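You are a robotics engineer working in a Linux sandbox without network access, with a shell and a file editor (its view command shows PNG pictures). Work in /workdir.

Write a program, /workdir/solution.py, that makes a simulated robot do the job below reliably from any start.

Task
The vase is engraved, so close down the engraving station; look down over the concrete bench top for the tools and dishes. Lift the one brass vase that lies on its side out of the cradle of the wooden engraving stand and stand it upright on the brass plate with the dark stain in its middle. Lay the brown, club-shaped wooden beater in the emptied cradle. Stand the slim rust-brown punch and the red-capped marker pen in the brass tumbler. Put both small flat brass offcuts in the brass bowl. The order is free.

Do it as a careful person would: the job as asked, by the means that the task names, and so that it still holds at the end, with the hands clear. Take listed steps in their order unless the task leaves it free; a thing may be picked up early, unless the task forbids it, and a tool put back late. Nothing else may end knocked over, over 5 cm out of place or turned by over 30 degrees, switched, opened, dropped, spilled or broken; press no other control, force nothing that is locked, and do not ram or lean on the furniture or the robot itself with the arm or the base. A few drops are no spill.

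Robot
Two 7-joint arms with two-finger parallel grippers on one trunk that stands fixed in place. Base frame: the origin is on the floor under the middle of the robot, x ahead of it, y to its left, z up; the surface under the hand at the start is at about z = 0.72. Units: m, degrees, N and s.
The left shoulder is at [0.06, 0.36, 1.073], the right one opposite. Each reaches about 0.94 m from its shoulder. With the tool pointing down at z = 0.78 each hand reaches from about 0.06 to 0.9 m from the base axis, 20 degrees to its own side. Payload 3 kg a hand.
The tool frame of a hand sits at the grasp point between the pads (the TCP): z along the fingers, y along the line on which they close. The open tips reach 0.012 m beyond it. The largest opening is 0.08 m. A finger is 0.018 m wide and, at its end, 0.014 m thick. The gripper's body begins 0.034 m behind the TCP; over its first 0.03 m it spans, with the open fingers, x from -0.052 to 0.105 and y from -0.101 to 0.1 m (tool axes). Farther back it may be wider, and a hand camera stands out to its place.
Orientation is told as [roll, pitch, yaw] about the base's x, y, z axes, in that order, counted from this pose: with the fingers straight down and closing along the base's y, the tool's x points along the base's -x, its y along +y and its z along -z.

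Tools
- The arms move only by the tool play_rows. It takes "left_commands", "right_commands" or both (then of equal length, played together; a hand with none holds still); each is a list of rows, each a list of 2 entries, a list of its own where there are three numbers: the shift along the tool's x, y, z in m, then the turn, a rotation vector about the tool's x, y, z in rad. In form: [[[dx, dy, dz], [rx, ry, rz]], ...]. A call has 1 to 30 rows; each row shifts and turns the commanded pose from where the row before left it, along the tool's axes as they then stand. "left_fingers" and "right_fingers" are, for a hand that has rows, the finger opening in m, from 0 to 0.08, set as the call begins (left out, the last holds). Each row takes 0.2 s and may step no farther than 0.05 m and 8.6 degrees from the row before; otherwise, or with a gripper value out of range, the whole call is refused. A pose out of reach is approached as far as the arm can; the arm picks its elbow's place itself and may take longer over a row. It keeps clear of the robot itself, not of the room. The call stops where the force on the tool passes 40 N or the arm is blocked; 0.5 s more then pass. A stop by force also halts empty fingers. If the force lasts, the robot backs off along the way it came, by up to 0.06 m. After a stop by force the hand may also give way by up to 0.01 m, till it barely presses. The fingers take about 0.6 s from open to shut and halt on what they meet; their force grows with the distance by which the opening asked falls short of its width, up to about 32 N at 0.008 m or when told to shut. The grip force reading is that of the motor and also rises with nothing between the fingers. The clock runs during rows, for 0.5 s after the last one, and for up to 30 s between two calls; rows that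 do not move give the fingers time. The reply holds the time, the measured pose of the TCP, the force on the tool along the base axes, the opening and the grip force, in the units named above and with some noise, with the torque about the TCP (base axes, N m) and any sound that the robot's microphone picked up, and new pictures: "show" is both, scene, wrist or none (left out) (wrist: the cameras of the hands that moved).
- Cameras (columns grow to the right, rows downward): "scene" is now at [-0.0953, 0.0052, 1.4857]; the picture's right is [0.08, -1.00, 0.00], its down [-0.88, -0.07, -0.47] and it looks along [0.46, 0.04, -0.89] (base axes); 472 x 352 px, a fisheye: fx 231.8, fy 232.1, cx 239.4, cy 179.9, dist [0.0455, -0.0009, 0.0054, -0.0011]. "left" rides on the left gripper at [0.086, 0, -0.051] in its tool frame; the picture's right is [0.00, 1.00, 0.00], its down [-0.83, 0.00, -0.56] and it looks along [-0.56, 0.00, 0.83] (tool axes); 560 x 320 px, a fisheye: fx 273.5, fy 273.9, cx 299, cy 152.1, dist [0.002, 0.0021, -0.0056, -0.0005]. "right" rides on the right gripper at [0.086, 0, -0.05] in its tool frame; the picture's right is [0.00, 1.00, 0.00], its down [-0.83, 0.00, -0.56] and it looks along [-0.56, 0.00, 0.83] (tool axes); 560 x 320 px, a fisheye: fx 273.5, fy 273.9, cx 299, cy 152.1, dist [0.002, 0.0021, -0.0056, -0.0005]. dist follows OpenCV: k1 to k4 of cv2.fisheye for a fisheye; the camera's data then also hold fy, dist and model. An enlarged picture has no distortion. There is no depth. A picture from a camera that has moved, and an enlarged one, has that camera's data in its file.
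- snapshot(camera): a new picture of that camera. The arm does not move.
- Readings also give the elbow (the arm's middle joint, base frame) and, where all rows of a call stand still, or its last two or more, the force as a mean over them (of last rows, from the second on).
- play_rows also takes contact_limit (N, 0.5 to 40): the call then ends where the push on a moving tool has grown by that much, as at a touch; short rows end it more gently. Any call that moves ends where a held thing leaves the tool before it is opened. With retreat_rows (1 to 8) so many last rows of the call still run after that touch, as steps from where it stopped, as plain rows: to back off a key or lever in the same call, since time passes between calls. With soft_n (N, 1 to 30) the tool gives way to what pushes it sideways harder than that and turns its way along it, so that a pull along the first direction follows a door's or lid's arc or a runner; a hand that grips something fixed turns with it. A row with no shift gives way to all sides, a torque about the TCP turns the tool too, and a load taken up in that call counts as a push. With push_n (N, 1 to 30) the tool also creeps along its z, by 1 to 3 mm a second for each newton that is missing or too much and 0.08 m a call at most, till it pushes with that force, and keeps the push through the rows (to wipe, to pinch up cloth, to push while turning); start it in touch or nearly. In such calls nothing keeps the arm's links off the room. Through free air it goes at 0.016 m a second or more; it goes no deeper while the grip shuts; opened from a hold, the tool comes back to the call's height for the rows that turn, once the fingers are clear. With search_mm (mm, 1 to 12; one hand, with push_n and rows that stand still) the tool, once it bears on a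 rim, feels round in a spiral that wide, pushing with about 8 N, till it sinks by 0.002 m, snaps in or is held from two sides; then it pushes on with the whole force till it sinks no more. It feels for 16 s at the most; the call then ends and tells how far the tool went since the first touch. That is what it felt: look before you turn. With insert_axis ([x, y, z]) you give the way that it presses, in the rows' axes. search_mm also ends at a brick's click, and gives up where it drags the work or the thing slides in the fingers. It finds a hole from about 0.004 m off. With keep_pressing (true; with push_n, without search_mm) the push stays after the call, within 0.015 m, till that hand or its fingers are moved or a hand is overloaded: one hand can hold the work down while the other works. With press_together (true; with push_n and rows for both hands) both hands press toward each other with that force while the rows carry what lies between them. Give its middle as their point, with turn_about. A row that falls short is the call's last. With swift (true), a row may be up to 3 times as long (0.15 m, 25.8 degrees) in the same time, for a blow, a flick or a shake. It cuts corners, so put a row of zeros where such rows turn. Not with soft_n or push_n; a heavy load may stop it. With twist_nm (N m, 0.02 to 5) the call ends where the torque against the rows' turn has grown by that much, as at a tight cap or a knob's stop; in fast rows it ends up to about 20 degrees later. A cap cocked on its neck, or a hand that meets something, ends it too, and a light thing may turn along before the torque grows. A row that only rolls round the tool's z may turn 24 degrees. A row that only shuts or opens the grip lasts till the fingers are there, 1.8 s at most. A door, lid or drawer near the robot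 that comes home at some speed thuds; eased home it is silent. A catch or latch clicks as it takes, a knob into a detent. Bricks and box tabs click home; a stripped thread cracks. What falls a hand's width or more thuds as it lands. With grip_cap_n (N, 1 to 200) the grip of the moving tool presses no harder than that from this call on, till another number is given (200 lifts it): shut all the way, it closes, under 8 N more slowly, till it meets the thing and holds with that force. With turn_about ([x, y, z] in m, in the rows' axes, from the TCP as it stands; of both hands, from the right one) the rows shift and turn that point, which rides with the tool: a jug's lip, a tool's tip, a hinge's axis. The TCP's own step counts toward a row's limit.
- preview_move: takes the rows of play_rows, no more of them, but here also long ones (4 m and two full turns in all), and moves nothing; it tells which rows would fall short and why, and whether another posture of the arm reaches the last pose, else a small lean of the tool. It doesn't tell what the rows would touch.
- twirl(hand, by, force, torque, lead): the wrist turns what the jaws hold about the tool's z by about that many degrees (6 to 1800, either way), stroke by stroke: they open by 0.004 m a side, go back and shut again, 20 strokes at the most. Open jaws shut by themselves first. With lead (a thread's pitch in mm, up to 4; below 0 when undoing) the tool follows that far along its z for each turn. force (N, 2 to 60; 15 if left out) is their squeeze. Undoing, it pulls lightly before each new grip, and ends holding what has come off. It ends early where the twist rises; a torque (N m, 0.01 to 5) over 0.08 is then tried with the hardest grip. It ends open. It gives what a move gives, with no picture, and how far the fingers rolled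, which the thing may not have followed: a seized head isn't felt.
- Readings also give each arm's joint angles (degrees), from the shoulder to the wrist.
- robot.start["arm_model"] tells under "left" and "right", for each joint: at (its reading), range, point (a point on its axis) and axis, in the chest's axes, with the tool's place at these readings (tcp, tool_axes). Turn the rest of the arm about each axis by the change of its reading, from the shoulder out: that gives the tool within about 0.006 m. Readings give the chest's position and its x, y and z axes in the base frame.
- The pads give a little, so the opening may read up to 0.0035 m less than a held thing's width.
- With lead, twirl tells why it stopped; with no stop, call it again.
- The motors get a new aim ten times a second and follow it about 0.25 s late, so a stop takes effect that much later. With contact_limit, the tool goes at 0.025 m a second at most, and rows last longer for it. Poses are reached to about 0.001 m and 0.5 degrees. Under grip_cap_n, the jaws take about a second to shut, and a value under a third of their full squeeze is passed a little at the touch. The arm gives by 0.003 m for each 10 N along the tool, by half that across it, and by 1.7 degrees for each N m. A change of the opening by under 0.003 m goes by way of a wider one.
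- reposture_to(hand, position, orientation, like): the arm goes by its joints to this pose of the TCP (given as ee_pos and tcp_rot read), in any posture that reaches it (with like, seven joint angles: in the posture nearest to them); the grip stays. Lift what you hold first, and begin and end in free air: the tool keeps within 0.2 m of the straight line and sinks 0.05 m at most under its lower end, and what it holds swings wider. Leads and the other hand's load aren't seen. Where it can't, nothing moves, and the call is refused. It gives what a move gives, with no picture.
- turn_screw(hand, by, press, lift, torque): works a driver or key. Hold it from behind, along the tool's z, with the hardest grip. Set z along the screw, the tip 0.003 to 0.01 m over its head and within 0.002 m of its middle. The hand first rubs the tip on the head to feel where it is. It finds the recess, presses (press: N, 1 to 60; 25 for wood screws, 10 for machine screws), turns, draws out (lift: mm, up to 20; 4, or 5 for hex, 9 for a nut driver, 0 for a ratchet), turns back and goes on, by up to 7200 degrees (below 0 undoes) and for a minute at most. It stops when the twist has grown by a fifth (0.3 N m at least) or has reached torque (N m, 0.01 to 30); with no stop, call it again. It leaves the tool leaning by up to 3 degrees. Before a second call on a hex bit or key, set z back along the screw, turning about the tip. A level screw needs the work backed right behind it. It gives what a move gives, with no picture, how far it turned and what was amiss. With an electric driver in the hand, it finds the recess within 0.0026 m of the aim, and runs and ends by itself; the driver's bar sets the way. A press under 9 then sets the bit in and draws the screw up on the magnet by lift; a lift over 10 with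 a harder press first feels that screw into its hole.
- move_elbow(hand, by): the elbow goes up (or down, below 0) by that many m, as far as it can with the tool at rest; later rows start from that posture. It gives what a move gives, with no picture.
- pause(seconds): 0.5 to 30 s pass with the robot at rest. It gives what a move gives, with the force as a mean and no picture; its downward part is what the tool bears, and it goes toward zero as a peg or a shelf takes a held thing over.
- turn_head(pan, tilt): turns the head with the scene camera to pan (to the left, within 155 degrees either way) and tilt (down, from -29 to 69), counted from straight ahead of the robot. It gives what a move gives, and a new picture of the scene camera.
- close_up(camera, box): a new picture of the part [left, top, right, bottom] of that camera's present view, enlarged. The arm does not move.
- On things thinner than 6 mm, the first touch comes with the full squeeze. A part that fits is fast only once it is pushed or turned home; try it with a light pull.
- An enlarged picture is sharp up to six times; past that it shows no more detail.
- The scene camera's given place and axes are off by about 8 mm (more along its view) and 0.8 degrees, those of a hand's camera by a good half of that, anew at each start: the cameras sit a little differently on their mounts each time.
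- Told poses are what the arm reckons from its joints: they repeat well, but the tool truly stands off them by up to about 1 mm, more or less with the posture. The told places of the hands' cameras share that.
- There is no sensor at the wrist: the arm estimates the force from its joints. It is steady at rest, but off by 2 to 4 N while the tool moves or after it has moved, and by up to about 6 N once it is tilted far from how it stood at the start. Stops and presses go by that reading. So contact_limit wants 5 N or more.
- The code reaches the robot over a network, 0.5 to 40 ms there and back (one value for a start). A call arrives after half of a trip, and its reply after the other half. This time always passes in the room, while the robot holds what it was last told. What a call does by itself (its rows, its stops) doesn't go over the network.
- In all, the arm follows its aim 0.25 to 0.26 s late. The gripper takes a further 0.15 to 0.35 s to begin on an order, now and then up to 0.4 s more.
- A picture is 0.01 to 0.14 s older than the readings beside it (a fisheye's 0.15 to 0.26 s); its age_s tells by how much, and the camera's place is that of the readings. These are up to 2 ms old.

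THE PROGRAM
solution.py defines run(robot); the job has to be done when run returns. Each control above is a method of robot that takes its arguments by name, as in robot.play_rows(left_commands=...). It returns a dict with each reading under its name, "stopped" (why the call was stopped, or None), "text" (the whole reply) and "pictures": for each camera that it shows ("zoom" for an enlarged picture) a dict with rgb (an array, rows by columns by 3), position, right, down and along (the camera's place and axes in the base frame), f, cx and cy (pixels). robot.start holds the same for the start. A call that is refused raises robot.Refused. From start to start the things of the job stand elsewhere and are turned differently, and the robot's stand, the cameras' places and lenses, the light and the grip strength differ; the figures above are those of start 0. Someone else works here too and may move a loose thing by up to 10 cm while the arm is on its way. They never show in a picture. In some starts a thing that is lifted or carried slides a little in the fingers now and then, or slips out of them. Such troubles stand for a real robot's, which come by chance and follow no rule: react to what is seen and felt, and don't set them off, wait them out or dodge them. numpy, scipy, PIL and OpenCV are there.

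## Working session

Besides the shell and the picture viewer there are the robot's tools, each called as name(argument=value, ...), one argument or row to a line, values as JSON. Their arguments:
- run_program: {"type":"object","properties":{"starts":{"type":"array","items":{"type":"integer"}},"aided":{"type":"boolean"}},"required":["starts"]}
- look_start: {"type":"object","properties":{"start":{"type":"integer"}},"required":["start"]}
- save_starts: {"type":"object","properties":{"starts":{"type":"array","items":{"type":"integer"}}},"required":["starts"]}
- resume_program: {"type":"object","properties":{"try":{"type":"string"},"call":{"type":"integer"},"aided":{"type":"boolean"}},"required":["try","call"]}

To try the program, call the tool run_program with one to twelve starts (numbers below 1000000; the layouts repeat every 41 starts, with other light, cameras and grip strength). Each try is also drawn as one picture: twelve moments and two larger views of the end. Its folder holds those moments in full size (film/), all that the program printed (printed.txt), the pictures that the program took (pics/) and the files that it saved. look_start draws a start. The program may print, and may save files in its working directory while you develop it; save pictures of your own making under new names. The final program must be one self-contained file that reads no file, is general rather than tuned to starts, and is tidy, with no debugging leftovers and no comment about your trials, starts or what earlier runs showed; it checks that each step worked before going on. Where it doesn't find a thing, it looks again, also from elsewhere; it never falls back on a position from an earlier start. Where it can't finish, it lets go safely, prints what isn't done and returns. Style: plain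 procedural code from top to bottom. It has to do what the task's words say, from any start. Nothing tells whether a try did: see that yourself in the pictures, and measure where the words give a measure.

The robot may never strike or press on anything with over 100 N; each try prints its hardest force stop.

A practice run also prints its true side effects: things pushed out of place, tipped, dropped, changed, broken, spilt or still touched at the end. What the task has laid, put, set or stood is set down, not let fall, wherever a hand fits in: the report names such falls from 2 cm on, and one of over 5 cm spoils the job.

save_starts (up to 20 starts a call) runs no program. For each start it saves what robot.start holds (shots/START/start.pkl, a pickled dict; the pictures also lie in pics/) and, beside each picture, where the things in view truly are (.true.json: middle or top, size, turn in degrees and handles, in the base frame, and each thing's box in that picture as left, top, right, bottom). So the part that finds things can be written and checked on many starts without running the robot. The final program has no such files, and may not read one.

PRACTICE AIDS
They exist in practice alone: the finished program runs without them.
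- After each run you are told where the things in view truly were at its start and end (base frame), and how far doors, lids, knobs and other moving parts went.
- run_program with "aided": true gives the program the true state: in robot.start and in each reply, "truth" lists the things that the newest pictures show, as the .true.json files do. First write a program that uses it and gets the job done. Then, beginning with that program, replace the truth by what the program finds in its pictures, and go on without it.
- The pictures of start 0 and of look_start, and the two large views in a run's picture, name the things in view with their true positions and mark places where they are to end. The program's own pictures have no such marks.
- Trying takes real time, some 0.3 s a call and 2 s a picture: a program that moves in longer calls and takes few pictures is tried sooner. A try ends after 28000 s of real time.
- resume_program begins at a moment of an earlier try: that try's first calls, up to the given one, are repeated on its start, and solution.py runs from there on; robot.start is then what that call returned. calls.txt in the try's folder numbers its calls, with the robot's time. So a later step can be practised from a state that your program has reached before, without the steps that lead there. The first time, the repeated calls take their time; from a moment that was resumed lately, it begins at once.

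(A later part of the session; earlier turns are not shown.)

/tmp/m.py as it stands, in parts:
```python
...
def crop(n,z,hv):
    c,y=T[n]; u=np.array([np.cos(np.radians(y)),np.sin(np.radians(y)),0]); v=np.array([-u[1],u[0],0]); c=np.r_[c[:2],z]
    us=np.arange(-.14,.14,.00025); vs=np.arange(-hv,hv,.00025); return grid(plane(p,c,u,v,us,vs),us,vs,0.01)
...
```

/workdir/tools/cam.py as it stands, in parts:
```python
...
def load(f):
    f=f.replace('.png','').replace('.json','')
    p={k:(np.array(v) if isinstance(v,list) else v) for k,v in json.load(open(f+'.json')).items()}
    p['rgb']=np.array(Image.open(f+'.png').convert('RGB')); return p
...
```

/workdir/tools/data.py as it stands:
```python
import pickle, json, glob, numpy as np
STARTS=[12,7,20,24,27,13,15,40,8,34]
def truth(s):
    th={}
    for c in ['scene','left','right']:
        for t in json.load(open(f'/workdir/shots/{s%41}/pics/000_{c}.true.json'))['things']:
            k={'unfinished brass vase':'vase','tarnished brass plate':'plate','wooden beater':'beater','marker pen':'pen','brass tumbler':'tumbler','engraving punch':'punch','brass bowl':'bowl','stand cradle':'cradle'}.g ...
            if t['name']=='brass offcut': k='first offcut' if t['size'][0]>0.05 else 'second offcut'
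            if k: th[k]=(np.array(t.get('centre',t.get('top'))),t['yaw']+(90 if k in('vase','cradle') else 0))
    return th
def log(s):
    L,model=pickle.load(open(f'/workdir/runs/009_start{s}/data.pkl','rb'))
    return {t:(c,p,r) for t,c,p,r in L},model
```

run_program(
  starts=[226,227,228,229,230,231,232,233,234,235],
)

```text
start 226: the program ran to its end; ended at 447 s after 246 calls; force stops 0; side effects: none; picture: runs/024_start226/film.png
truly, at the start (base frame, m): unfinished brass vase middle [0.827, 0.16, 1.067], turned -77.0 degrees; tarnished brass plate middle [0.52, -0.07, 0.73], turned -90.0 degrees; wooden beater middle [0.477, 0.282, 0.736], turned -46.0 degrees; stand cradle top [0.827, 0.16, 1.03], turned -77.0 degrees; marker pen middle [0.291, 0.285, 0.729], turned 29.0 degrees; brass tumbler middle [0.43, 0.079, 0.768], turned 90.0 degrees; engraving stand middle [0.832, 0.157, 0.889], turned -90.0 degrees; engraving punch middle [0.341, 0.107, 0.724], turned -91.0 degrees; brass offcut middle [0.315, -0.219, 0.724], turned 166.0 degrees; brass bowl middle [0.289, -0.399, 0.745], turned -176.0 degrees; brass offcut middle [0.421, -0.311, 0.724], turned 161.0 degrees; rail nut middle [0.784, 0.08, 1.019], turned to 0.0 degrees (shut 0.0, open 1440.0)
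truly, at the end (base frame, m): unfinished brass vase middle [0.52, -0.076, 0.875], turned 49.0 degrees; tarnished brass plate middle [0.52, -0.07, 0.73], turned -90.0 degrees; wooden beater middle [0.826, 0.159, 1.06], turned 13.0 degrees; stand cradle top [0.827, 0.16, 1.03], turned -77.0 degrees; marker pen middle [0.439, 0.06, 0.792], turned -71.0 degrees; brass tumbler middle [0.43, 0.079, 0.768], turned 90.0 degrees; engraving stand middle [0.832, 0.157, 0.889], turned -90.0 degrees; brass offcut middle [0.288, -0.399, 0.74], turned -128.0 degrees; brass bowl middle [0.289, -0.399, 0.745], turned -176.0 degrees; brass offcut middle [0.288, -0.399, 0.732], turned 77.0 degrees; finished brass vase middle [0.487, 0.681, 0.878], turned -65.0 degrees
truly, parts that move: rail nut turns from 0 (shut) to 1440 (open) degrees: 0 at the start, 0 to 0 on the way, 0 at the end; washer slides from 0 (shut) to 6 (open) mm: -0 at the start, -0 to -0 on the way, 0 at the end; rail nut turns from 0 (shut) to 1440 (open) degrees: 0 at the start, 0 to 0 on the way, 0 at the end; rail nut turns from 0 (shut) to 1440 (open) degrees: 0 at the start, 0 to 0 on the way, 0 at the end

start 227: the program ran to its end; ended at 448 s after 240 calls; force stops 0; side effects: none; picture: runs/024_start227/film.png
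truly, at the start (base frame, m): unfinished brass vase middle [0.877, 0.21, 1.067], turned -77.0 degrees; tarnished brass plate middle [0.57, -0.02, 0.73], turned -90.0 degrees; wooden beater middle [0.53, 0.39, 0.736], turned 0.0 degrees; stand cradle top [0.877, 0.21, 1.03], turned -77.0 degrees; marker pen middle [0.422, 0.266, 0.729], turned -164.0 degrees; brass tumbler middle [0.537, 0.183, 0.768], turned -96.0 degrees; engraving stand middle [0.882, 0.207, 0.889], turned -90.0 degrees; engraving punch middle [0.391, 0.157, 0.724], turned -91.0 degrees; brass offcut middle [0.361, 0.005, 0.724], turned -60.0 degrees; brass bowl middle [0.34, -0.162, 0.745], turned 17.0 degrees; brass offcut middle [0.365, -0.357, 0.724], turned -47.0 degrees
truly, at the end (base frame, m): unfinished brass vase middle [0.565, -0.019, 0.875], turned 55.0 degrees; tarnished brass plate middle [0.57, -0.02, 0.73], turned -90.0 degrees; wooden beater middle [0.868, 0.207, 1.062], turned 13.0 degrees; stand cradle top [0.877, 0.209, 1.03], turned -77.0 degrees; marker pen middle [0.518, 0.189, 0.792], turned 170.0 degrees; brass tumbler middle [0.537, 0.183, 0.768], turned -97.0 degrees; engraving stand middle [0.882, 0.207, 0.889], turned -90.0 degrees; brass offcut middle [0.338, -0.161, 0.74], turned -24.0 degrees; brass bowl middle [0.34, -0.162, 0.745], turned 17.0 degrees; brass offcut middle [0.339, -0.162, 0.732], turned -29.0 degrees
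truly, parts that move: washer slides from 0 (shut) to 6 (open) mm: -0 at the start, -0 to -0 on the way, 0 at the end; rail nut turns from 0 (shut) to 1440 (open) degrees: 0 at the start, 0 to 0 on the way, 0 at the end; rail nut turns from 0 (shut) to 1440 (open) degrees: 0 at the start, 0 to 0 on the way, 0 at the end; rail nut turns from 0 (shut) to 1440 (open) degrees: 0 at the start, 0 to 0 on the way, 0 at the end

start 228: the program ran to its end; ended at 541 s after 288 calls; force stops 0; side effects: none; picture: runs/024_start228/film.png
truly, at the start (base frame, m): unfinished brass vase middle [0.777, 0.21, 1.067], turned -77.0 degrees; tarnished brass plate middle [0.423, 0.045, 0.73], turned 6.0 degrees; wooden beater middle [0.43, 0.39, 0.736], turned 0.0 degrees; stand cradle top [0.777, 0.21, 1.03], turned -77.0 degrees; marker pen middle [0.336, 0.241, 0.729], turned 103.0 degrees; brass tumbler middle [0.436, 0.25, 0.768], turned -37.0 degrees; engraving stand middle [0.782, 0.207, 0.889], turned -90.0 degrees; engraving punch middle [0.291, 0.157, 0.724], turned -91.0 degrees; brass offcut middle [0.249, 0.019, 0.724], turned -53.0 degrees; brass bowl middle [0.298, -0.314, 0.745], turned 152.0 degrees; brass offcut middle [0.455, -0.243, 0.724], turned -48.0 degrees; rail nut middle [0.734, 0.13, 1.019], turned to 0.0 degrees (shut 0.0, open 1440.0)
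truly, at the end (base frame, m): unfinished brass vase middle [0.423, 0.042, 0.875], turned -156.0 degrees; tarnished brass plate middle [0.423, 0.045, 0.73], turned 6.0 degrees; wooden beater middle [0.784, 0.21, 1.059], turned -167.0 degrees; stand cradle top [0.777, 0.21, 1.03], turned -77.0 degrees; marker pen middle [0.436, 0.233, 0.792], turned 75.0 degrees; brass tumbler middle [0.44, 0.254, 0.768], turned -20.0 degrees; engraving stand middle [0.782, 0.207, 0.889], turned -90.0 degrees; brass offcut middle [0.299, -0.308, 0.739], turned -145.0 degrees; brass bowl middle [0.298, -0.314, 0.745], turned 152.0 degrees; brass offcut middle [0.298, -0.318, 0.732], turned 32.0 degrees; finished brass vase middle [0.437, 0.731, 0.878], turned -65.0 degrees
truly, parts that move: rail nut turns from 0 (shut) to 1440 (open) degrees: 0 at the start, 0 to 0 on the way, 0 at the end; washer slides from 0 (shut) to 6 (open) mm: -0 at the start, -0 to -0 on the way, 0 at the end; rail nut turns from 0 (shut) to 1440 (open) degrees: 0 at the start, 0 to 0 on the way, 0 at the end; rail nut turns from 0 (shut) to 1440 (open) degrees: 0 at the start, 0 to 0 on the way, 0 at the end

start 229: the program ran to its end; ended at 525 s after 281 calls; force stops 0; side effects: none; picture: runs/024_start229/film.png
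truly, at the start (base frame, m): unfinished brass vase middle [0.827, 0.061, 1.067], turned -77.0 degrees; tarnished brass plate middle [0.501, -0.257, 0.73], turned -103.0 degrees; wooden beater middle [0.667, 0.331, 0.736], turned -95.0 degrees; stand cradle top [0.827, 0.06, 1.03], turned -77.0 degrees; marker pen middle [0.501, 0.087, 0.729], turned 57.0 degrees; brass tumbler middle [0.381, 0.146, 0.768], turned 90.0 degrees; engraving stand middle [0.832, 0.057, 0.889], turned -90.0 degrees; engraving punch middle [0.341, 0.008, 0.724], turned -91.0 degrees; brass offcut middle [0.278, -0.158, 0.724], turned 174.0 degrees; brass bowl middle [0.301, -0.35, 0.745], turned 79.0 degrees; brass offcut middle [0.32, -0.492, 0.724], turned 97.0 degrees; rail nut middle [0.784, -0.02, 1.019], turned to 0.0 degrees (shut 0.0, open 1440.0)
truly, at the end (base frame, m): unfinished brass vase middle [0.5, -0.253, 0.875], turned -115.0 degrees; tarnished brass plate middle [0.501, -0.257, 0.73], turned -103.0 degrees; wooden beater middle [0.804, 0.054, 1.065], turned 14.0 degrees; stand cradle top [0.827, 0.06, 1.03], turned -77.0 degrees; marker pen middle [0.385, 0.134, 0.791], turned -123.0 degrees; brass tumbler middle [0.382, 0.147, 0.768], turned 93.0 degrees; engraving stand middle [0.832, 0.057, 0.889], turned -90.0 degrees; engraving punch middle [0.375, 0.163, 0.779], turned -68.0 degrees; brass offcut middle [0.303, -0.35, 0.739], turned 115.0 degrees; brass bowl middle [0.301, -0.35, 0.745], turned 79.0 degrees; brass offcut middle [0.3, -0.348, 0.731], turned -59.0 degrees; finished brass vase middle [0.487, 0.581, 0.878], turned -65.0 degrees; big brass vase middle [0.447, 0.777, 0.917], turned -75.0 degrees
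truly, parts that move: rail nut turns from 0 (shut) to 1440 (open) degrees: 0 at the start, 0 to 0 on the way, 0 at the end; washer slides from 0 (shut) to 6 (open) mm: -0 at the start, -0 to -0 on the way, -0 at the end; rail nut turns from 0 (shut) to 1440 (open) degrees: 0 at the start, 0 to 0 on the way, -0 at the end; rail nut turns from 0 (shut) to 1440 (open) degrees: 0 at the start, 0 to 0 on the way, -0 at the end

start 230: the program ran to its end; ended at 576 s after 294 calls; force stops 0; side effects: none; picture: runs/024_start230/film.png
truly, at the start (base frame, m): unfinished brass vase middle [0.777, 0.111, 1.067], turned -77.0 degrees; tarnished brass plate middle [0.455, -0.199, 0.73], turned -46.0 degrees; wooden beater middle [0.529, 0.297, 0.736], turned 13.0 degrees; stand cradle top [0.777, 0.11, 1.03], turned -77.0 degrees; marker pen middle [0.248, 0.239, 0.729], turned -174.0 degrees; brass tumbler middle [0.414, 0.174, 0.768], turned -66.0 degrees; engraving stand middle [0.782, 0.107, 0.889], turned -90.0 degrees; engraving punch middle [0.291, 0.058, 0.724], turned -91.0 degrees; brass offcut middle [0.347, 0.024, 0.724], turned -58.0 degrees; brass bowl middle [0.349, -0.507, 0.745], turned -49.0 degrees; brass offcut middle [0.246, -0.245, 0.724], turned -128.0 degrees; rail nut middle [0.734, 0.03, 1.019], turned to 0.0 degrees (shut 0.0, open 1440.0)
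truly, at the end (base frame, m): unfinished brass vase middle [0.451, -0.196, 0.875], turned -99.0 degrees; tarnished brass plate middle [0.455, -0.199, 0.73], turned -46.0 degrees; wooden beater middle [0.779, 0.109, 1.06], turned 12.0 degrees; stand cradle top [0.777, 0.11, 1.03], turned -77.0 degrees; marker pen middle [0.415, 0.164, 0.791], turned 4.0 degrees; brass tumbler middle [0.414, 0.174, 0.768], turned -66.0 degrees; engraving stand middle [0.782, 0.107, 0.889], turned -90.0 degrees; engraving punch middle [0.412, 0.191, 0.779], turned -84.0 degrees; brass offcut middle [0.343, -0.501, 0.74], turned -30.0 degrees; brass bowl middle [0.349, -0.507, 0.745], turned -49.0 degrees; brass offcut middle [0.35, -0.508, 0.732], turned -5.0 degrees; finished brass vase middle [0.437, 0.631, 0.878], turned -65.0 degrees
truly, parts that move: rail nut turns from 0 (shut) to 1440 (open) degrees: 0 at the start, 0 to 0 on the way, 0 at the end; washer slides from 0 (shut) to 6 (open) mm: -0 at the start, -0 to -0 on the way, -0 at the end; rail nut turns from 0 (shut) to 1440 (open) degrees: 0 at the start, 0 to 0 on the way, 0 at the end; rail nut turns from 0 (shut) to 1440 (open) degrees: 0 at the start, 0 to 0 on the way, 0 at the end
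the second offcut is not seen in its place
Not sure: the second offcut was let go at the bowl but is not seen there.

start 231: the program ran to its end; ended at 448 s after 245 calls; force stops 0; side effects: none; picture: runs/024_start231/film.png
truly, at the start (base frame, m): unfinished brass vase middle [0.777, 0.21, 1.067], turned -77.0 degrees; tarnished brass plate middle [0.47, -0.02, 0.73], turned -90.0 degrees; wooden beater middle [0.43, 0.39, 0.736], turned 0.0 degrees; stand cradle top [0.777, 0.21, 1.03], turned -77.0 degrees; marker pen middle [0.256, 0.297, 0.729], turned -134.0 degrees; brass tumbler middle [0.446, 0.177, 0.768], turned 116.0 degrees; engraving stand middle [0.782, 0.207, 0.889], turned -90.0 degrees; engraving punch middle [0.291, 0.157, 0.724], turned -91.0 degrees; brass offcut middle [0.254, -0.016, 0.724], turned -101.0 degrees; brass bowl middle [0.252, -0.205, 0.745], turned -134.0 degrees; brass offcut middle [0.358, -0.42, 0.724], turned 83.0 degrees
truly, at the end (base frame, m): unfinished brass vase middle [0.467, -0.023, 0.875], turned 49.0 degrees; tarnished brass plate middle [0.47, -0.02, 0.73], turned -90.0 degrees; wooden beater middle [0.78, 0.209, 1.06], turned -167.0 degrees; marker pen middle [0.44, 0.168, 0.791], turned -3.0 degrees; brass tumbler middle [0.446, 0.177, 0.768], turned 116.0 degrees; engraving stand middle [0.782, 0.207, 0.889], turned -90.0 degrees; engraving punch middle [0.458, 0.191, 0.78], turned -138.0 degrees; brass offcut middle [0.251, -0.205, 0.74], turned 20.0 degrees; brass bowl middle [0.252, -0.205, 0.745], turned -134.0 degrees; brass offcut middle [0.253, -0.206, 0.732], turned 23.0 degrees; finished brass vase middle [0.437, 0.731, 0.878], turned -65.0 degrees
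truly, parts that move: rail nut turns from 0 (shut) to 1440 (open) degrees: 0 at the start, 0 to 0 on the way, 0 at the end; washer slides from 0 (shut) to 6 (open) mm: -0 at the start, -0 to -0 on the way, 0 at the end; rail nut turns from 0 (shut) to 1440 (open) degrees: 0 at the start, 0 to 0 on the way, 0 at the end; rail nut turns from 0 (shut) to 1440 (open) degrees: 0 at the start, 0 to 0 on the way, 0 at the end

start 232: the program ran to its end; ended at 672 s after 337 calls; force stops 0; side effects: none; picture: runs/024_start232/film.png
truly, at the start (base frame, m): unfinished brass vase middle [0.777, 0.31, 1.067], turned -77.0 degrees; tarnished brass plate middle [0.532, 0.054, 0.73], turned 170.0 degrees; wooden beater middle [0.492, 0.335, 0.736], turned -81.0 degrees; stand cradle top [0.777, 0.31, 1.03], turned -77.0 degrees; marker pen middle [0.334, 0.435, 0.729], turned 6.0 degrees; brass tumbler middle [0.394, 0.35, 0.768], turned -94.0 degrees; engraving stand middle [0.782, 0.307, 0.889], turned -90.0 degrees; engraving punch middle [0.291, 0.257, 0.724], turned -91.0 degrees; brass offcut middle [0.227, 0.142, 0.724], turned -88.0 degrees; brass bowl middle [0.253, -0.062, 0.745], turned -119.0 degrees; brass offcut middle [0.297, -0.28, 0.724], turned 146.0 degrees; rail nut middle [0.734, 0.23, 1.019], turned to 0.0 degrees (shut 0.0, open 1440.0)
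truly, at the end (base frame, m): unfinished brass vase middle [0.533, 0.052, 0.875], turned -160.0 degrees; tarnished brass plate middle [0.532, 0.054, 0.73], turned 170.0 degrees; wooden beater middle [0.776, 0.31, 1.06], turned 13.0 degrees; stand cradle top [0.777, 0.31, 1.03], turned -77.0 degrees; marker pen middle [0.393, 0.337, 0.791], turned 88.0 degrees; brass tumbler middle [0.394, 0.35, 0.768], turned -94.0 degrees; engraving stand middle [0.782, 0.307, 0.889], turned -90.0 degrees; engraving punch middle [0.396, 0.368, 0.779], turned -91.0 degrees; brass offcut middle [0.251, -0.063, 0.739], turned -113.0 degrees; brass bowl middle [0.253, -0.062, 0.745], turned -119.0 degrees
truly, parts that move: rail nut turns from 0 (shut) to 1440 (open) degrees: 0 at the start, 0 to 0 on the way, 0 at the end; washer slides from 0 (shut) to 6 (open) mm: -0 at the start, -0 to -0 on the way, -0 at the end; rail nut turns from 0 (shut) to 1440 (open) degrees: 0 at the start, 0 to 0 on the way, 0 at the end; rail nut turns from 0 (shut) to 1440 (open) degrees: 0 at the start, 0 to 0 on the way, 0 at the end

start 233: the program ran to its end; ended at 454 s after 247 calls; force stops 0; side effects: none; picture: runs/024_start233/film.png
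truly, at the start (base frame, m): unfinished brass vase middle [0.877, 0.21, 1.067], turned -77.0 degrees; tarnished brass plate middle [0.565, -0.158, 0.73], turned 94.0 degrees; wooden beater middle [0.613, 0.408, 0.736], turned 168.0 degrees; stand cradle top [0.877, 0.21, 1.03], turned -77.0 degrees; marker pen middle [0.36, 0.327, 0.729], turned 177.0 degrees; brass tumbler middle [0.535, 0.161, 0.768], turned -68.0 degrees; engraving stand middle [0.882, 0.207, 0.889], turned -90.0 degrees; engraving punch middle [0.391, 0.157, 0.724], turned -91.0 degrees; brass offcut middle [0.346, -0.283, 0.724], turned 28.0 degrees; brass bowl middle [0.371, -0.066, 0.745], turned 108.0 degrees; brass offcut middle [0.444, -0.31, 0.724], turned 39.0 degrees
truly, at the end (base frame, m): unfinished brass vase middle [0.562, -0.158, 0.875], turned 19.0 degrees; tarnished brass plate middle [0.565, -0.158, 0.73], turned 94.0 degrees; wooden beater middle [0.871, 0.206, 1.062], turned -167.0 degrees; stand cradle top [0.877, 0.209, 1.03], turned -77.0 degrees; marker pen middle [0.536, 0.14, 0.792], turned 104.0 degrees; brass tumbler middle [0.535, 0.161, 0.768], turned -68.0 degrees; engraving stand middle [0.882, 0.207, 0.889], turned -90.0 degrees; brass offcut middle [0.363, -0.06, 0.734], turned 49.0 degrees; brass bowl middle [0.371, -0.066, 0.745], turned 108.0 degrees; brass offcut middle [0.375, -0.068, 0.732], turned 43.0 degrees
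truly, parts that move: washer slides from 0 (shut) to 6 (open) mm: -0 at the start, -0 to -0 on the way, 0 at the end; rail nut turns from 0 (shut) to 1440 (open) degrees: 0 at the start, 0 to 0 on the way, 0 at the end; rail nut turns from 0 (shut) to 1440 (open) degrees: 0 at the start, 0 to 0 on the way, 0 at the end; rail nut turns from 0 (shut) to 1440 (open) degrees: 0 at the start, 0 to 0 on the way, 0 at the end

start 234: the program ran to its end; ended at 442 s after 252 calls; force stops 0; side effects: none; picture: runs/024_start234/film.png
truly, at the start (base frame, m): unfinished brass vase middle [0.777, 0.311, 1.067], turned -77.0 degrees; tarnished brass plate middle [0.523, 0.054, 0.73], turned -88.0 degrees; wooden beater middle [0.45, 0.545, 0.736], turned -173.0 degrees; stand cradle top [0.777, 0.31, 1.03], turned -77.0 degrees; marker pen middle [0.436, 0.23, 0.729], turned -50.0 degrees; brass tumbler middle [0.434, 0.412, 0.768], turned 103.0 degrees; engraving stand middle [0.782, 0.307, 0.889], turned -90.0 degrees; engraving punch middle [0.291, 0.258, 0.724], turned -91.0 degrees; brass offcut middle [0.357, 0.193, 0.724], turned 111.0 degrees; brass bowl middle [0.271, -0.141, 0.745], turned -152.0 degrees; brass offcut middle [0.409, -0.228, 0.724], turned 177.0 degrees; rail nut middle [0.734, 0.23, 1.019], turned to 0.0 degrees (shut 0.0, open 1440.0)
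truly, at the end (base frame, m): unfinished brass vase middle [0.526, 0.054, 0.875], turned -158.0 degrees; tarnished brass plate middle [0.523, 0.054, 0.73], turned -88.0 degrees; wooden beater middle [0.775, 0.309, 1.06], turned 13.0 degrees; stand cradle top [0.777, 0.31, 1.03], turned -77.0 degrees; marker pen middle [0.43, 0.432, 0.792], turned -84.0 degrees; brass tumbler middle [0.434, 0.412, 0.768], turned 104.0 degrees; engraving stand middle [0.782, 0.307, 0.889], turned -90.0 degrees; brass offcut middle [0.273, -0.144, 0.74], turned 123.0 degrees; brass bowl middle [0.271, -0.141, 0.745], turned -152.0 degrees
truly, parts that move: rail nut turns from 0 (shut) to 1440 (open) degrees: 0 at the start, 0 to 0 on the way, 0 at the end; washer slides from 0 (shut) to 6 (open) mm: -0 at the start, -0 to -0 on the way, -0 at the end; rail nut turns from 0 (shut) to 1440 (open) degrees: 0 at the start, 0 to 0 on the way, 0 at the end; rail nut turns from 0 (shut) to 1440 (open) degrees: 0 at the start, 0 to 0 on the way, 0 at the end; rail nut turns from 0 (shut) to 1440 (open) degrees: 0 at the start, 0 to 0 on the way, 0 at the end

start 235: the program ran to its end; ended at 526 s after 289 calls; force stops 0; side effects: none; picture: runs/024_start235/film.png
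truly, at the start (base frame, m): unfinished brass vase middle [0.777, 0.111, 1.067], turned -77.0 degrees; tarnished brass plate middle [0.492, -0.18, 0.73], turned 106.0 degrees; wooden beater middle [0.533, 0.29, 0.736], turned 177.0 degrees; stand cradle top [0.777, 0.11, 1.03], turned -77.0 degrees; marker pen middle [0.27, 0.17, 0.729], turned -90.0 degrees; brass tumbler middle [0.35, 0.187, 0.768], turned 69.0 degrees; engraving stand middle [0.782, 0.107, 0.889], turned -90.0 degrees; engraving punch middle [0.291, 0.058, 0.724], turned -91.0 degrees; brass offcut middle [0.364, 0.026, 0.724], turned -60.0 degrees; brass bowl middle [0.263, -0.284, 0.745], turned 105.0 degrees; brass offcut middle [0.332, -0.442, 0.724], turned -101.0 degrees; rail nut middle [0.734, 0.03, 1.019], turned to 0.0 degrees (shut 0.0, open 1440.0)
truly, at the end (base frame, m): unfinished brass vase middle [0.495, -0.184, 0.875], turned -118.0 degrees; tarnished brass plate middle [0.492, -0.18, 0.73], turned 106.0 degrees; wooden beater middle [0.78, 0.111, 1.06], turned -167.0 degrees; stand cradle top [0.777, 0.11, 1.03], turned -77.0 degrees; marker pen middle [0.357, 0.206, 0.791], turned 92.0 degrees; brass tumbler middle [0.351, 0.191, 0.768], turned 73.0 degrees; engraving stand middle [0.782, 0.107, 0.889], turned -90.0 degrees; brass offcut middle [0.264, -0.284, 0.741], turned -136.0 degrees; brass bowl middle [0.263, -0.284, 0.745], turned 105.0 degrees; brass offcut middle [0.264, -0.284, 0.733], turned -135.0 degrees; finished brass vase middle [0.437, 0.631, 0.878], turned -65.0 degrees
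truly, parts that move: rail nut turns from 0 (shut) to 1440 (open) degrees: 0 at the start, 0 to 0 on the way, -0 at the end; washer slides from 0 (shut) to 6 (open) mm: -0 at the start, -0 to -0 on the way, -0 at the end; rail nut turns from 0 (shut) to 1440 (open) degrees: 0 at the start, 0 to 0 on the way, -0 at the end; rail nut turns from 0 (shut) to 1440 (open) degrees: 0 at the start, 0 to 0 on the way, 0 at the end; rail nut turns from 0 (shut) to 1440 (open) degrees: 0 at the start, 0 to 0 on the way, 0 at the end
```

```bash
cd /workdir && md5sum solution.py; cat tools/mont.py; ls runs/024_start226 runs/024_start226/film; ls runs/024_start226/pics | head -150 | tr '\n' ' '; for s in 226 227 228 229 230 231 232 233 234 235; do echo; echo "== $s"; cat runs/024_start$s/printed.txt; done
```

```text
13a426393e00befda70324987678fb1c  solution.py
"""mont.py dir height cols names...: montage to /tmp/a.png"""
import sys,glob
from PIL import Image
d,H,C=sys.argv[1],int(sys.argv[2]),int(sys.argv[3])
ims=[Image.open(glob.glob(f'/workdir/runs/{d}/pics/{f}*.png')[0]).convert('RGB') for f in sys.argv[4:]]
ims=[i.resize((int(i.width*H/i.height),H),Image.LANCZOS) for i in ims]
rows=[ims[k:k+C] for k in range(0,len(ims),C)]
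o=Image.new('RGB',(max(sum(i.width for i in r) for r in rows),H*len(rows)))
for k,r in enumerate(rows):
    x=0
    for i in r: o.paste(i,(x,H*k)); x+=i.width
o.save('/tmp/a.png')
runs/024_start226:
calls.txt
film
film.png
pics
printed.txt
solution.py

runs/024_start226/film:
00_0s.png
01_42s.png
02_68s.png
03_87s.png
04_108s.png
05_137s.png
06_167s.png
07_218s.png
08_271s.png
09_331s.png
10_423s.png
11_447s.png
000_left.json 000_left.png 000_right.json 000_right.png 000_scene.json 000_scene.png 002_left.json 002_left.png 003_right.json 003_right.png 005_zoom.json 005_zoom.png 006_zoom.json 006_zoom.png 009_zoom.json 009_zoom.png 010_zoom.json 010_zoom.png 012_scene.json 012_scene.png 013_zoom.json 013_zoom.png 015_zoom.json 015_zoom.png 023_zoom.json 023_zoom.png 024_left.json 024_left.png 025_zoom.json 025_zoom.png 040_zoom.json 040_zoom.png 041_left.json 041_left.png 042_zoom.json 042_zoom.png 049_zoom.json 049_zoom.png 050_left.json 050_left.png 051_zoom.json 051_zoom.png 056_zoom.json 056_zoom.png 057_left.json 057_left.png 058_zoom.json 058_zoom.png 063_zoom.json 063_zoom.png 064_left.json 064_left.png 065_zoom.json 065_zoom.png 080_zoom.json 080_zoom.png 081_left.json 081_left.png 082_zoom.json 082_zoom.png 088_zoom.json 088_zoom.png 089_left.json 089_left.png 090_zoom.json 090_zoom.png 095_zoom.json 095_zoom.png 096_left.json 096_left.png 097_zoom.json 097_zoom.png 109_zoom.json 109_zoom.png 110_zoom.json 110_zoom.png 111_right.json 111_right.png 126_zoom.json 126_zoom.png 127_zoom.json 127_zoom.png 128_right.json 128_right.png 134_zoom.json 134_zoom.png 135_zoom.json 135_zoom.png 136_right.json 136_right.png 141_zoom.json 141_zoom.png 142_zoom.json 142_zoom.png 143_right.json 143_right.png 151_zoom.json 151_zoom.png 152_zoom.json 152_zoom.png 153_right.json 153_right.png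 167_zoom.json 167_zoom.png 168_zoom.json 168_zoom.png 169_right.json 169_right.png 175_zoom.json 175_zoom.png 176_zoom.json 176_zoom.png 177_right.json 177_right.png 181_zoom.json 181_zoom.png 182_zoom.json 182_zoom.png 183_right.json 183_right.png 191_zoom.json 191_zoom.png 192_left.json 192_left.png 193_zoom.json 193_zoom.png 209_zoom.json 209_zoom.png 210_left.json 210_left.png 211_zoom.json 211_zoom.png 217_zoom.json 217_zoom.png 218_left.json 218_left.png 219_zoom.json 219_zoom.png 223_zoom.json 223_zoom.png 224_left.json 224_left.png 225_zoom.json 225_zoom.png 230_zoom.json 230_zoom.png 231_left.json 231_left.png 232_zoom.json 232_zoom.png 
== 226

== 227

== 228

== 229

== 230
the second offcut is not seen in its place
Not sure: the second offcut was let go at the bowl but is not seen there.

== 231

== 232

== 233

== 234

== 235
```

```bash
cd /workdir && cat runs/024_start226/pics/232_zoom.json; echo; tail -25 runs/024_start226/calls.txt | cut -c1-160; ls runs/024_start226/pics | tail -22 | tr '\n' ' '; cat tools/lib.py
```

```text
{"position": [0.2999, -0.7149, 1.2657], "right": [-0.9509, 0.3094, 0.0028], "down": [0.1753, 0.5312, 0.8289], "along": [0.255, 0.7887, -0.5594], "f": 1513.2, "cx": 91.0, "cy": 97.4, "age_s": 0.234}
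222 418.2 s play_rows
223 420.3 s play_rows
224 423.0 s play_rows
225 424.9 s play_rows
226 426.8 s play_rows
227 427.8 s pause
228 427.9 s close_up
229 427.9 s snapshot
230 427.9 s close_up
231 432.5 s reposture_to
232 434.1 s reposture_to
233 435.1 s pause
234 435.1 s close_up
235 435.1 s close_up
236 439.8 s play_rows
237 439.8 s close_up
238 439.8 s close_up
239 443.5 s play_rows
240 443.6 s close_up
241 443.6 s close_up
242 445.3 s play_rows
243 446.3 s turn_head
244 446.3 s close_up
245 447.3 s pause
246 447.4 s close_up
262_left.json 262_left.png 263_zoom.json 263_zoom.png 267_zoom.json 267_zoom.png 268_zoom.json 268_zoom.png 270_zoom.json 270_zoom.png 271_zoom.json 271_zoom.png 273_zoom.json 273_zoom.png 274_zoom.json 274_zoom.png 277_scene.json 277_scene.png 278_zoom.json 278_zoom.png 280_zoom.json 280_zoom.png import glob, sys
sys.path.insert(0,'/workdir/tools')
for _f in sorted(glob.glob('/workdir/src/*.py')): exec(compile(open(_f).read(),_f,'exec'))
import data, pickle, time, json
from PIL import Image
np.set_printoptions(precision=3,suppress=True,linewidth=200)
```

```bash
cd /workdir && cat > tools/endcheck.py <<'EOF'
"""endcheck.py run 'start:tx,ty,bx,by' ...: crops of the last survey pictures round the tumbler and bowl -> /tmp/a.png"""
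import sys,glob,json
import numpy as np
from PIL import Image, ImageDraw
run=sys.argv[1]; S=150
rows=[]
for a in sys.argv[2:]:
    s,v=a.split(':'); tx,ty,bx,by=map(float,v.split(','))
    fs=sorted(glob.glob(f'/workdir/runs/{run}_start{s}/pics/*_zoom.json'))[-6:-1]
    row=Image.new('RGB',(S*8,S)); k=0
    for pt,r,n in (([tx,ty,0.81],0.07,5),([bx,by,0.745],0.065,3)):
        c=[]
        for f in fs:
            j=json.load(open(f)); d=np.array(pt)-j['position']; z=d@j['along']
            u=j['cx']+j['f']*(d@j['right'])/z; w=j['cy']+j['f']*(d@j['down'])/z; h=j['f']*r/z
            im=Image.open(f[:-4]+'png').convert('RGB')
            if z>0 and 0<u<im.width and 0<w<im.height:
                c.append((-(-d[2]/np.linalg.norm(d)),im.crop((int(u-h),int(w-h),int(u+h),int(w+h))).resize((S,S),Image.LANCZOS)))
        c.sort(key=lambda t:t[0])
        for i,(_,im) in enumerate(c[:n]): row.paste(im,((k+i)*S,0))
        k+=n
    ImageDraw.Draw(row).text((2,2),s,fill=(255,255,0)); rows.append(row)
o=Image.new('RGB',(S*8,S*len(rows)))
for i,r in enumerate(rows): o.paste(r,(0,S*i))
o.save('/tmp/a.png')
EOF
python tools/endcheck.py 024 226:.43,.079,.289,-.399 227:.537,.183,.34,-.162 228:.44,.254,.298,-.314 230:.414,.174,.349,-.507 232:.394,.35,.253,-.062 233:.535,.161,.371,-.066 234:.434,.412,.271,-.141 235:.351,.191,.263,-.284
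```

```text
(no output)
```

View /tmp/a.png

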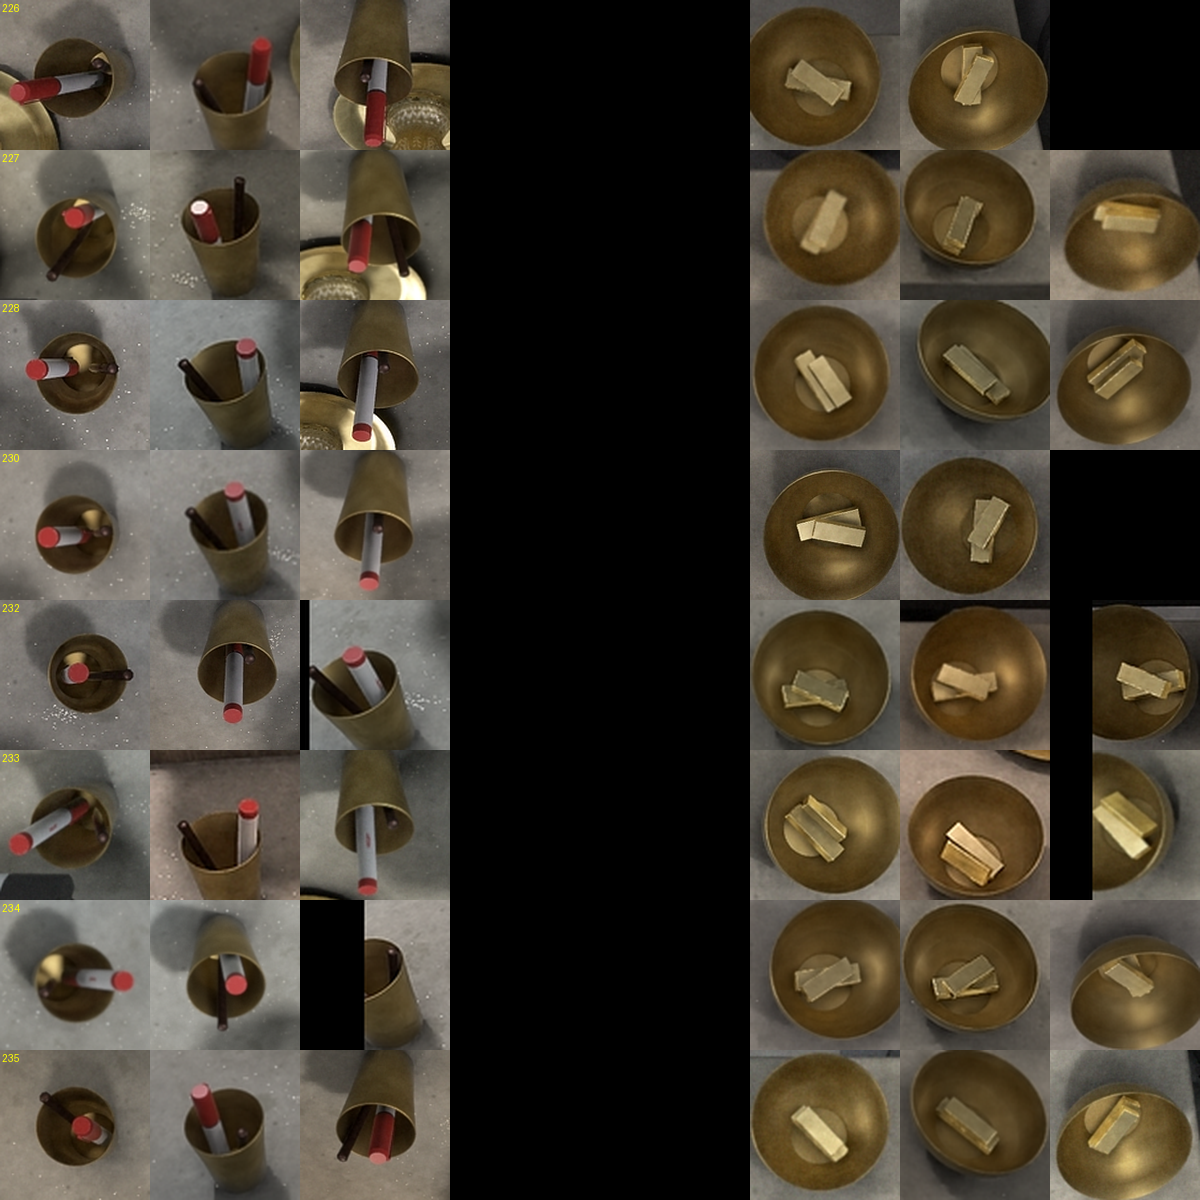

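```bash
cd /workdir; cat dev/log1.py; cat tools/errs.py; cat tools/ev.py; ls runs | sed 's/_start.*//' | sort | uniq -c | tr '\n' ' '; du -sh runs
```

```text
# ---- dev: logging only (truth is printed, never used)
import pickle, time, traceback
KEYS={'unfinished brass vase':'vase','tarnished brass plate':'plate','wooden beater':'beater','marker pen':'pen','brass tumbler':'tumbler','engraving punch':'punch','brass bowl':'bowl','stand cradle':'cradle'}
TRUE={}; LOG=[]; _call=call; _print=print; WATCH={}
def say(*a): _print('%.0f'%now['t'],*[np.round(x,3).tolist() if isinstance(x,(np.ndarray,float)) else x for x in a],flush=True)
def print(*a): say('!!',*[str(x)[:110] for x in a])
def call(control,**a):
    try: r=_call(control,**a)
    except Exception as e:
        say('REFUSED',str(e)[:40]); raise
    seen={}
    for t in r.get('truth') or []:
        k=KEYS.get(t['name'])
        if t['name']=='brass offcut': k='first offcut' if t['size'][0]>0.05 else 'second offcut'
        if k: seen[k]=t
    for k,t in seen.items():
        if k in TRUE and k not in WATCH.get('free',()) and 'centre' in t:
            d=np.subtract(t['centre'],TRUE[k]['centre'])
            if np.linalg.norm(d)>0.008 and k not in done: say('TRUE MOVE',k,d,t['tilt'])
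        elif k in TRUE and 'centre' in t:
            d=np.subtract(t['centre'],TRUE[k]['centre'])
            if np.linalg.norm(d)>0.015 and abs(d[2])<0.002 and t['centre'][2]<0.76: say('TARGET MOVE',k,d)
    TRUE.update(seen)
    LOG.append(('call',a,{k:v for k,v in r.items() if k not in('text','truth')},seen))
    if r['stopped'] and 'as much as was asked' not in r['stopped']: say('STOP',r['stopped'][:90])
    return r
def mark(*a): LOG.append(('mark',a,dict(things),list(done),dict(mounts),dict(concrete)))
def tr(n):
    ks=[k for k in TRUE if k==n or ('offcut' in k and 'offcut' in n)]
    return min((TRUE[k] for k in ks),key=lambda t:np.linalg.norm(np.subtract(t.get('centre',t.get('top')),things[n][0])),default=None)
def off(n):
    t=tr(n)
    return 0 if t is None else np.linalg.norm(np.subtract(t.get('centre',t.get('top')),things[n][0])[:2])*1000
def wrap_(f,before=None,after=None):
    def g(*a,**k):
        if before: before(*a,**k)
        r=f(*a,**k)
        if after: after(r,*a,**k)
        return r
    return g
def a_survey(r,robot,v):
    mark('end'); say('survey',' '.join('%s:%.0f'%(n[:4],off(n)) for n in things if off(n)>4.5),'MISSING' if set(SHAPES)-set(things) else '',*(set(SHAPES)-set(things)),*unsure)
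survey=wrap_(survey,lambda *a:mark('survey'),a_survey)
def a_around(r,robot,hand,point,but=None):
    mark('end'); bad=['%s:%.0f'%(n,off(n)) for n in things if n not in done and n!=but and off(n)>6]
    if bad: say('OFF',*bad)
    if but and GOALS[but] not in r[1]+['cradle'] and not WATCH['spot']: say('goal unseen',but)
look_around=wrap_(look_around,lambda robot,hand,point,but=None:mark('goal' if but else 'around',WATCH['name'],hand,WATCH.get('hold'),WATCH.get('spot')),a_around)
def b_carry(robot,plan):
    WATCH.update(name=plan['name'],free=[k for k in TRUE if k==plan['name'] or ('offcut' in k and 'offcut' in plan['name'])],spot=plan['spot'])
    say(plan['name'].split()[0],plan['hand'][0]+(' SPOT' if plan['spot'] else ''),'%.1f'%plan['cost']); mark('plan',plan)
carry_out=wrap_(carry_out,b_carry)
set_down=wrap_(set_down,lambda robot,name,hand,hold,spot:WATCH.update(hold=hold.copy(),spot=spot),lambda r,robot,name,*a:r or say('again',name))
def a_hold(r,name,hand,hold,views):
    t=tr(name)
    if t:
        e0,e1=[np.linalg.norm(held(h,*pose(hand))[0]-t['centre'])*1000 for h in(hold,r)]
        if max(e0,e1)>5: say('hold',name,'%.0f->%.0f'%(e0,e1),'dp %.0f'%(r[2]-hold[2]),now[hand+'_width'])
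measure_hold=wrap_(measure_hold,None,a_hold)
_in_place=in_place
def in_place(name,views):
    r=_in_place(name,views); t=tr(name)
    if not r or off(name)>8: say('in_place',name,r,'%.0f'%off(name),t and (t['centre'],t['tilt']))
    return r
has_gone=wrap_(has_gone,lambda robot,dish:mark('gone',dish),lambda r,robot,dish:(r or off(dish)>6) and say('gone',dish,r,'%.0f'%off(dish)))
let_go=wrap_(let_go,None,lambda r,robot,name,hand:mark('after',name))
_run=run
def run(robot):
    WATCH['t0']=time.time()
    try: _run(robot)
    except Exception: _print(traceback.format_exc()[-900:])
    finally:
        mark('end'); pickle.dump((robot.start,LOG),open('log.pkl','wb')); say('real %.0f'%(time.time()-WATCH['t0']),len(done))
"""errs.py runs...: error of the noted place of the thing to take / the goal after each close look"""
import pickle,sys,glob,numpy as np
G={'first offcut':'bowl','second offcut':'bowl','punch':'tumbler','pen':'tumbler','vase':'plate'}
for p in sys.argv[1:]:
  out={}
  for f in sorted(glob.glob(f'/workdir/runs/{p}*/log.pkl')):
    st,L=pickle.load(open(f,'rb')); T={}; cur=None
    for e in L:
        if e[0]=='call': T.update(e[3]); continue
        if e[1][0] in('around','goal'): cur=e[1]; continue
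        if e[1][0]=='end' and cur:
            n=cur[1] if cur[0]=='around' else None if cur[4] else G.get(cur[1]); cur=None
            if n not in e[2]: continue
            c,A=e[2][n]; t=min((T[k] for k in T if k==n or('offcut' in k and 'offcut' in n)),key=lambda t:np.linalg.norm(t['centre']-c))
            d=(c-t['centre'])*1000; out.setdefault(n[-6:],[]).append((abs(d@A[:,0]),abs(d@A[:,1]),d[2]) if n in G or n=='beater' else (np.hypot(*d[:2]),0,0))
  print(p)
  for n,v in out.items():
    v=np.array(v); print('  %-7s n%3d along med %.1f top %s | across med %.1f top %s'%(n,len(v),np.median(v[:,0]),np.sort(v[:,0])[-3:].round(),np.median(v[:,1]),np.sort(v[:,1])[-3:].round()), ('z %.1f..%.1f'%(v[:,2].min(),v[:,2].max()) if n=='vase' else ''))
"""ev.py run t0 t1 name: calls with hand poses and the truth of a thing"""
import pickle,sys,numpy as np
st,L=pickle.load(open(f'/workdir/runs/{sys.argv[1]}/log.pkl','rb')); t0,t1=map(float,sys.argv[2:4]); t=0; last=None
for e in L:
    if e[0]=='mark':
        if t0<=t<=t1 and e[1][0]!='end': print('  mark',e[1][:3])
        continue
    t=e[2].get('t',t); a=e[1]
    if t0<=t<=t1:
        h=a.get('hand') or next((k.split('_')[0] for k in a if k.endswith('_commands')),None)
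        s='%.1f %s'%(t,'rep' if 'like' in a else 'rows' if h else a.get('camera','pause'))
        if h: s+=' %s %s w%.3f f%s'%(h[0],np.round(e[2][h+'_ee_pos'],3).tolist(),e[2][h+'_width'],np.round(e[2][h+'_force']).astype(int).tolist())
        tr=[(v.get('centre'),v['yaw'],v.get('tilt')) for k,v in e[3].items() if any(n in k for n in sys.argv[4:])]
        if tr and tr!=last: s+=' '+str(tr); last=tr
        if e[2].get('stopped'): s+=' STOP '+e[2]['stopped'][:50]
        print(s)
      1 002       1 005       1 006       1 007       1 008      10 009       1 010       1 011       2 012       6 013       6 014      12 015       8 016       8 017       8 018       1 019       5 020       1 021       8 022      10 023      10 024 7.5G	runs
```

```bash
cd /workdir && awk '{printf "%s:%s:%s ", $1,$2,$4}' runs/024_start228/calls.txt | sed 's/play_rows/R/g; s/reposture_to/T/g; s/close_up/z/g; s/snapshot/s/g; s/pause/P/g' | fold -w 200; echo; ls runs/024_start228/pics/*.png | xargs -n1 basename | sed 's/.png//' | tr '\n' ' '
```

```text
1:1.0:P 2:1.0:s 3:1.0:s 4:3.5:R 5:3.5:z 6:3.6:z 7:7.3:R 8:7.3:z 9:7.3:z 10:9.0:R 11:10.2:turn_head 12:10.2:z 13:11.2:P 14:11.2:z 15:42.3:R 16:45.1:T 17:47.0:T 18:48.4:T 19:49.4:P 20:49.4:z 21:49.4:s 2
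2:49.5:z 23:52.0:R 24:56.3:R 25:57.8:R 26:59.9:R 27:61.0:R 28:62.7:R 29:66.7:T 30:67.8:T 31:69.0:T 32:70.0:T 33:71.0:P 34:71.0:z 35:71.0:s 36:71.0:z 37:72.3:R 38:75.2:R 39:77.9:R 40:78.9:P 41:78.9:z 4
2:78.9:s 43:78.9:z 44:80.9:R 45:82.8:R 46:83.8:P 47:83.8:z 48:83.8:s 49:83.9:z 50:86.8:R 51:89.6:T 52:90.6:P 53:90.6:z 54:90.6:s 55:90.6:z 56:96.3:R 57:100.5:R 58:102.0:R 59:104.1:R 60:105.4:R 61:107.
1:R 62:119.0:T 63:120.3:T 64:121.4:T 65:122.5:T 66:123.5:P 67:123.5:z 68:123.5:s 69:123.5:z 70:125.0:R 71:127.8:R 72:130.6:R 73:131.6:P 74:131.6:z 75:131.6:s 76:131.6:z 77:133.5:R 78:135.6:R 79:136.6:
P 80:136.6:z 81:136.6:s 82:136.6:z 83:140.6:T 84:142.2:T 85:143.8:T 86:145.3:R 87:147.1:T 88:148.7:T 89:149.8:T 90:150.8:P 91:150.8:z 92:150.8:z 93:150.8:s 94:159.2:P 95:159.2:z 96:159.3:z 97:159.3:s 
98:173.8:R 99:175.6:T 100:176.6:P 101:176.6:z 102:176.6:z 103:176.6:s 104:184.6:R 105:188.8:R 106:190.3:R 107:192.2:R 108:193.5:R 109:195.3:R 110:208.2:T 111:209.6:T 112:211.2:T 113:212.5:T 114:213.5:
P 115:213.5:z 116:213.5:z 117:213.5:s 118:220.0:R 119:224.7:R 120:229.0:R 121:230.0:P 122:230.0:z 123:230.0:z 124:230.1:s 125:232.1:R 126:234.2:R 127:235.2:P 128:235.2:z 129:235.2:z 130:235.2:s 131:24
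0.0:R 132:242.8:T 133:244.3:T 134:246.0:T 135:248.1:T 136:249.1:P 137:249.1:z 138:249.2:z 139:249.2:s 140:255.8:R 141:259.9:R 142:261.6:R 143:263.7:R 144:265.1:R 145:266.8:R 146:280.2:T 147:282.2:T 14
8:283.9:T 149:285.5:T 150:286.5:P 151:286.5:z 152:286.5:z 153:286.5:s 154:292.0:R 155:297.6:R 156:301.3:R 157:302.3:P 158:302.3:z 159:302.3:z 160:302.4:s 161:304.2:R 162:306.1:R 163:307.1:P 164:307.1:
z 165:307.1:z 166:307.1:s 167:312.6:T 168:313.5:T 169:315.8:T 170:317.6:T 171:319.8:T 172:321.4:T 173:322.8:R 174:324.8:T 175:326.0:T 176:327.0:P 177:327.0:z 178:327.0:s 179:327.0:z 180:331.0:R 181:33
4.3:R 182:336.0:R 183:338.3:R 184:339.4:R 185:341.1:R 186:358.4:T 187:359.7:T 188:361.0:T 189:362.8:T 190:363.9:T 191:364.9:P 192:364.9:z 193:364.9:s 194:364.9:z 195:368.7:R 196:370.7:R 197:374.2:R 19
8:375.2:P 199:375.2:z 200:375.2:s 201:375.2:z 202:377.2:R 203:379.3:R 204:380.3:P 205:380.3:z 206:380.4:s 207:380.4:z 208:404.7:T 209:407.0:T 210:408.5:T 211:409.9:T 212:411.2:R 213:413.6:T 214:416.0:
T 215:417.4:T 216:419.0:T 217:420.0:P 218:420.0:z 219:420.0:z 220:420.0:s 221:423.5:R 222:427.7:R 223:429.4:R 224:431.5:R 225:432.6:R 226:434.4:R 227:438.2:T 228:439.0:T 229:440.0:P 230:440.0:z 231:44
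0.0:z 232:440.0:s 233:442.6:R 234:444.7:R 235:447.4:R 236:449.3:R 237:451.2:R 238:456.0:T 239:458.0:T 240:460.3:T 241:462.5:T 242:464.6:R 243:467.1:T 244:468.5:T 245:469.5:P 246:469.5:z 247:469.5:s 24
8:469.5:z 249:473.2:R 250:477.4:R 251:479.1:R 252:481.4:R 253:482.5:R 254:484.2:R 255:501.7:T 256:502.9:T 257:504.5:T 258:506.2:T 259:508.4:T 260:509.4:P 261:509.4:z 262:509.4:s 263:509.4:z 264:512.9:
R 265:514.9:R 266:518.4:R 267:520.1:R 268:522.2:R 269:523.2:P 270:523.2:z 271:523.2:s 272:523.2:z 273:527.4:T 274:528.8:T 275:529.8:P 276:529.8:z 277:529.8:z 278:533.7:R 279:533.7:z 280:533.7:z 281:53
7.5:R 282:537.5:z 283:537.5:z 284:539.2:R 285:540.2:turn_head 286:540.2:z 287:541.2:P 288:541.2:z 
000_left 000_right 000_scene 002_left 003_right 005_zoom 006_zoom 009_zoom 010_zoom 012_scene 013_zoom 015_zoom 023_zoom 024_left 025_zoom 040_zoom 041_left 042_zoom 048_zoom 049_left 050_zoom 055_zoom 056_left 057_zoom 062_zoom 063_left 064_zoom 079_zoom 080_left 081_zoom 087_zoom 088_left 089_zoom 094_zoom 095_left 096_zoom 106_zoom 107_zoom 108_right 111_zoom 112_zoom 113_right 118_zoom 119_zoom 120_right 135_zoom 136_zoom 137_right 143_zoom 144_zoom 145_right 150_zoom 151_zoom 152_right 160_zoom 161_zoom 162_right 176_zoom 177_zoom 178_right 184_zoom 185_zoom 186_right 190_zoom 191_zoom 192_right 204_zoom 205_left 206_zoom 221_zoom 222_left 223_zoom 228_zoom 229_left 230_zoom 235_zoom 236_left 237_zoom 249_zoom 250_zoom 251_right 262_zoom 263_zoom 264_right 279_zoom 280_left 281_zoom 296_zoom 297_left 298_zoom 305_zoom 306_left 307_zoom 312_zoom 313_zoom 315_zoom 316_zoom 318_zoom 319_zoom 321_scene 322_zoom 324_zoom 
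```

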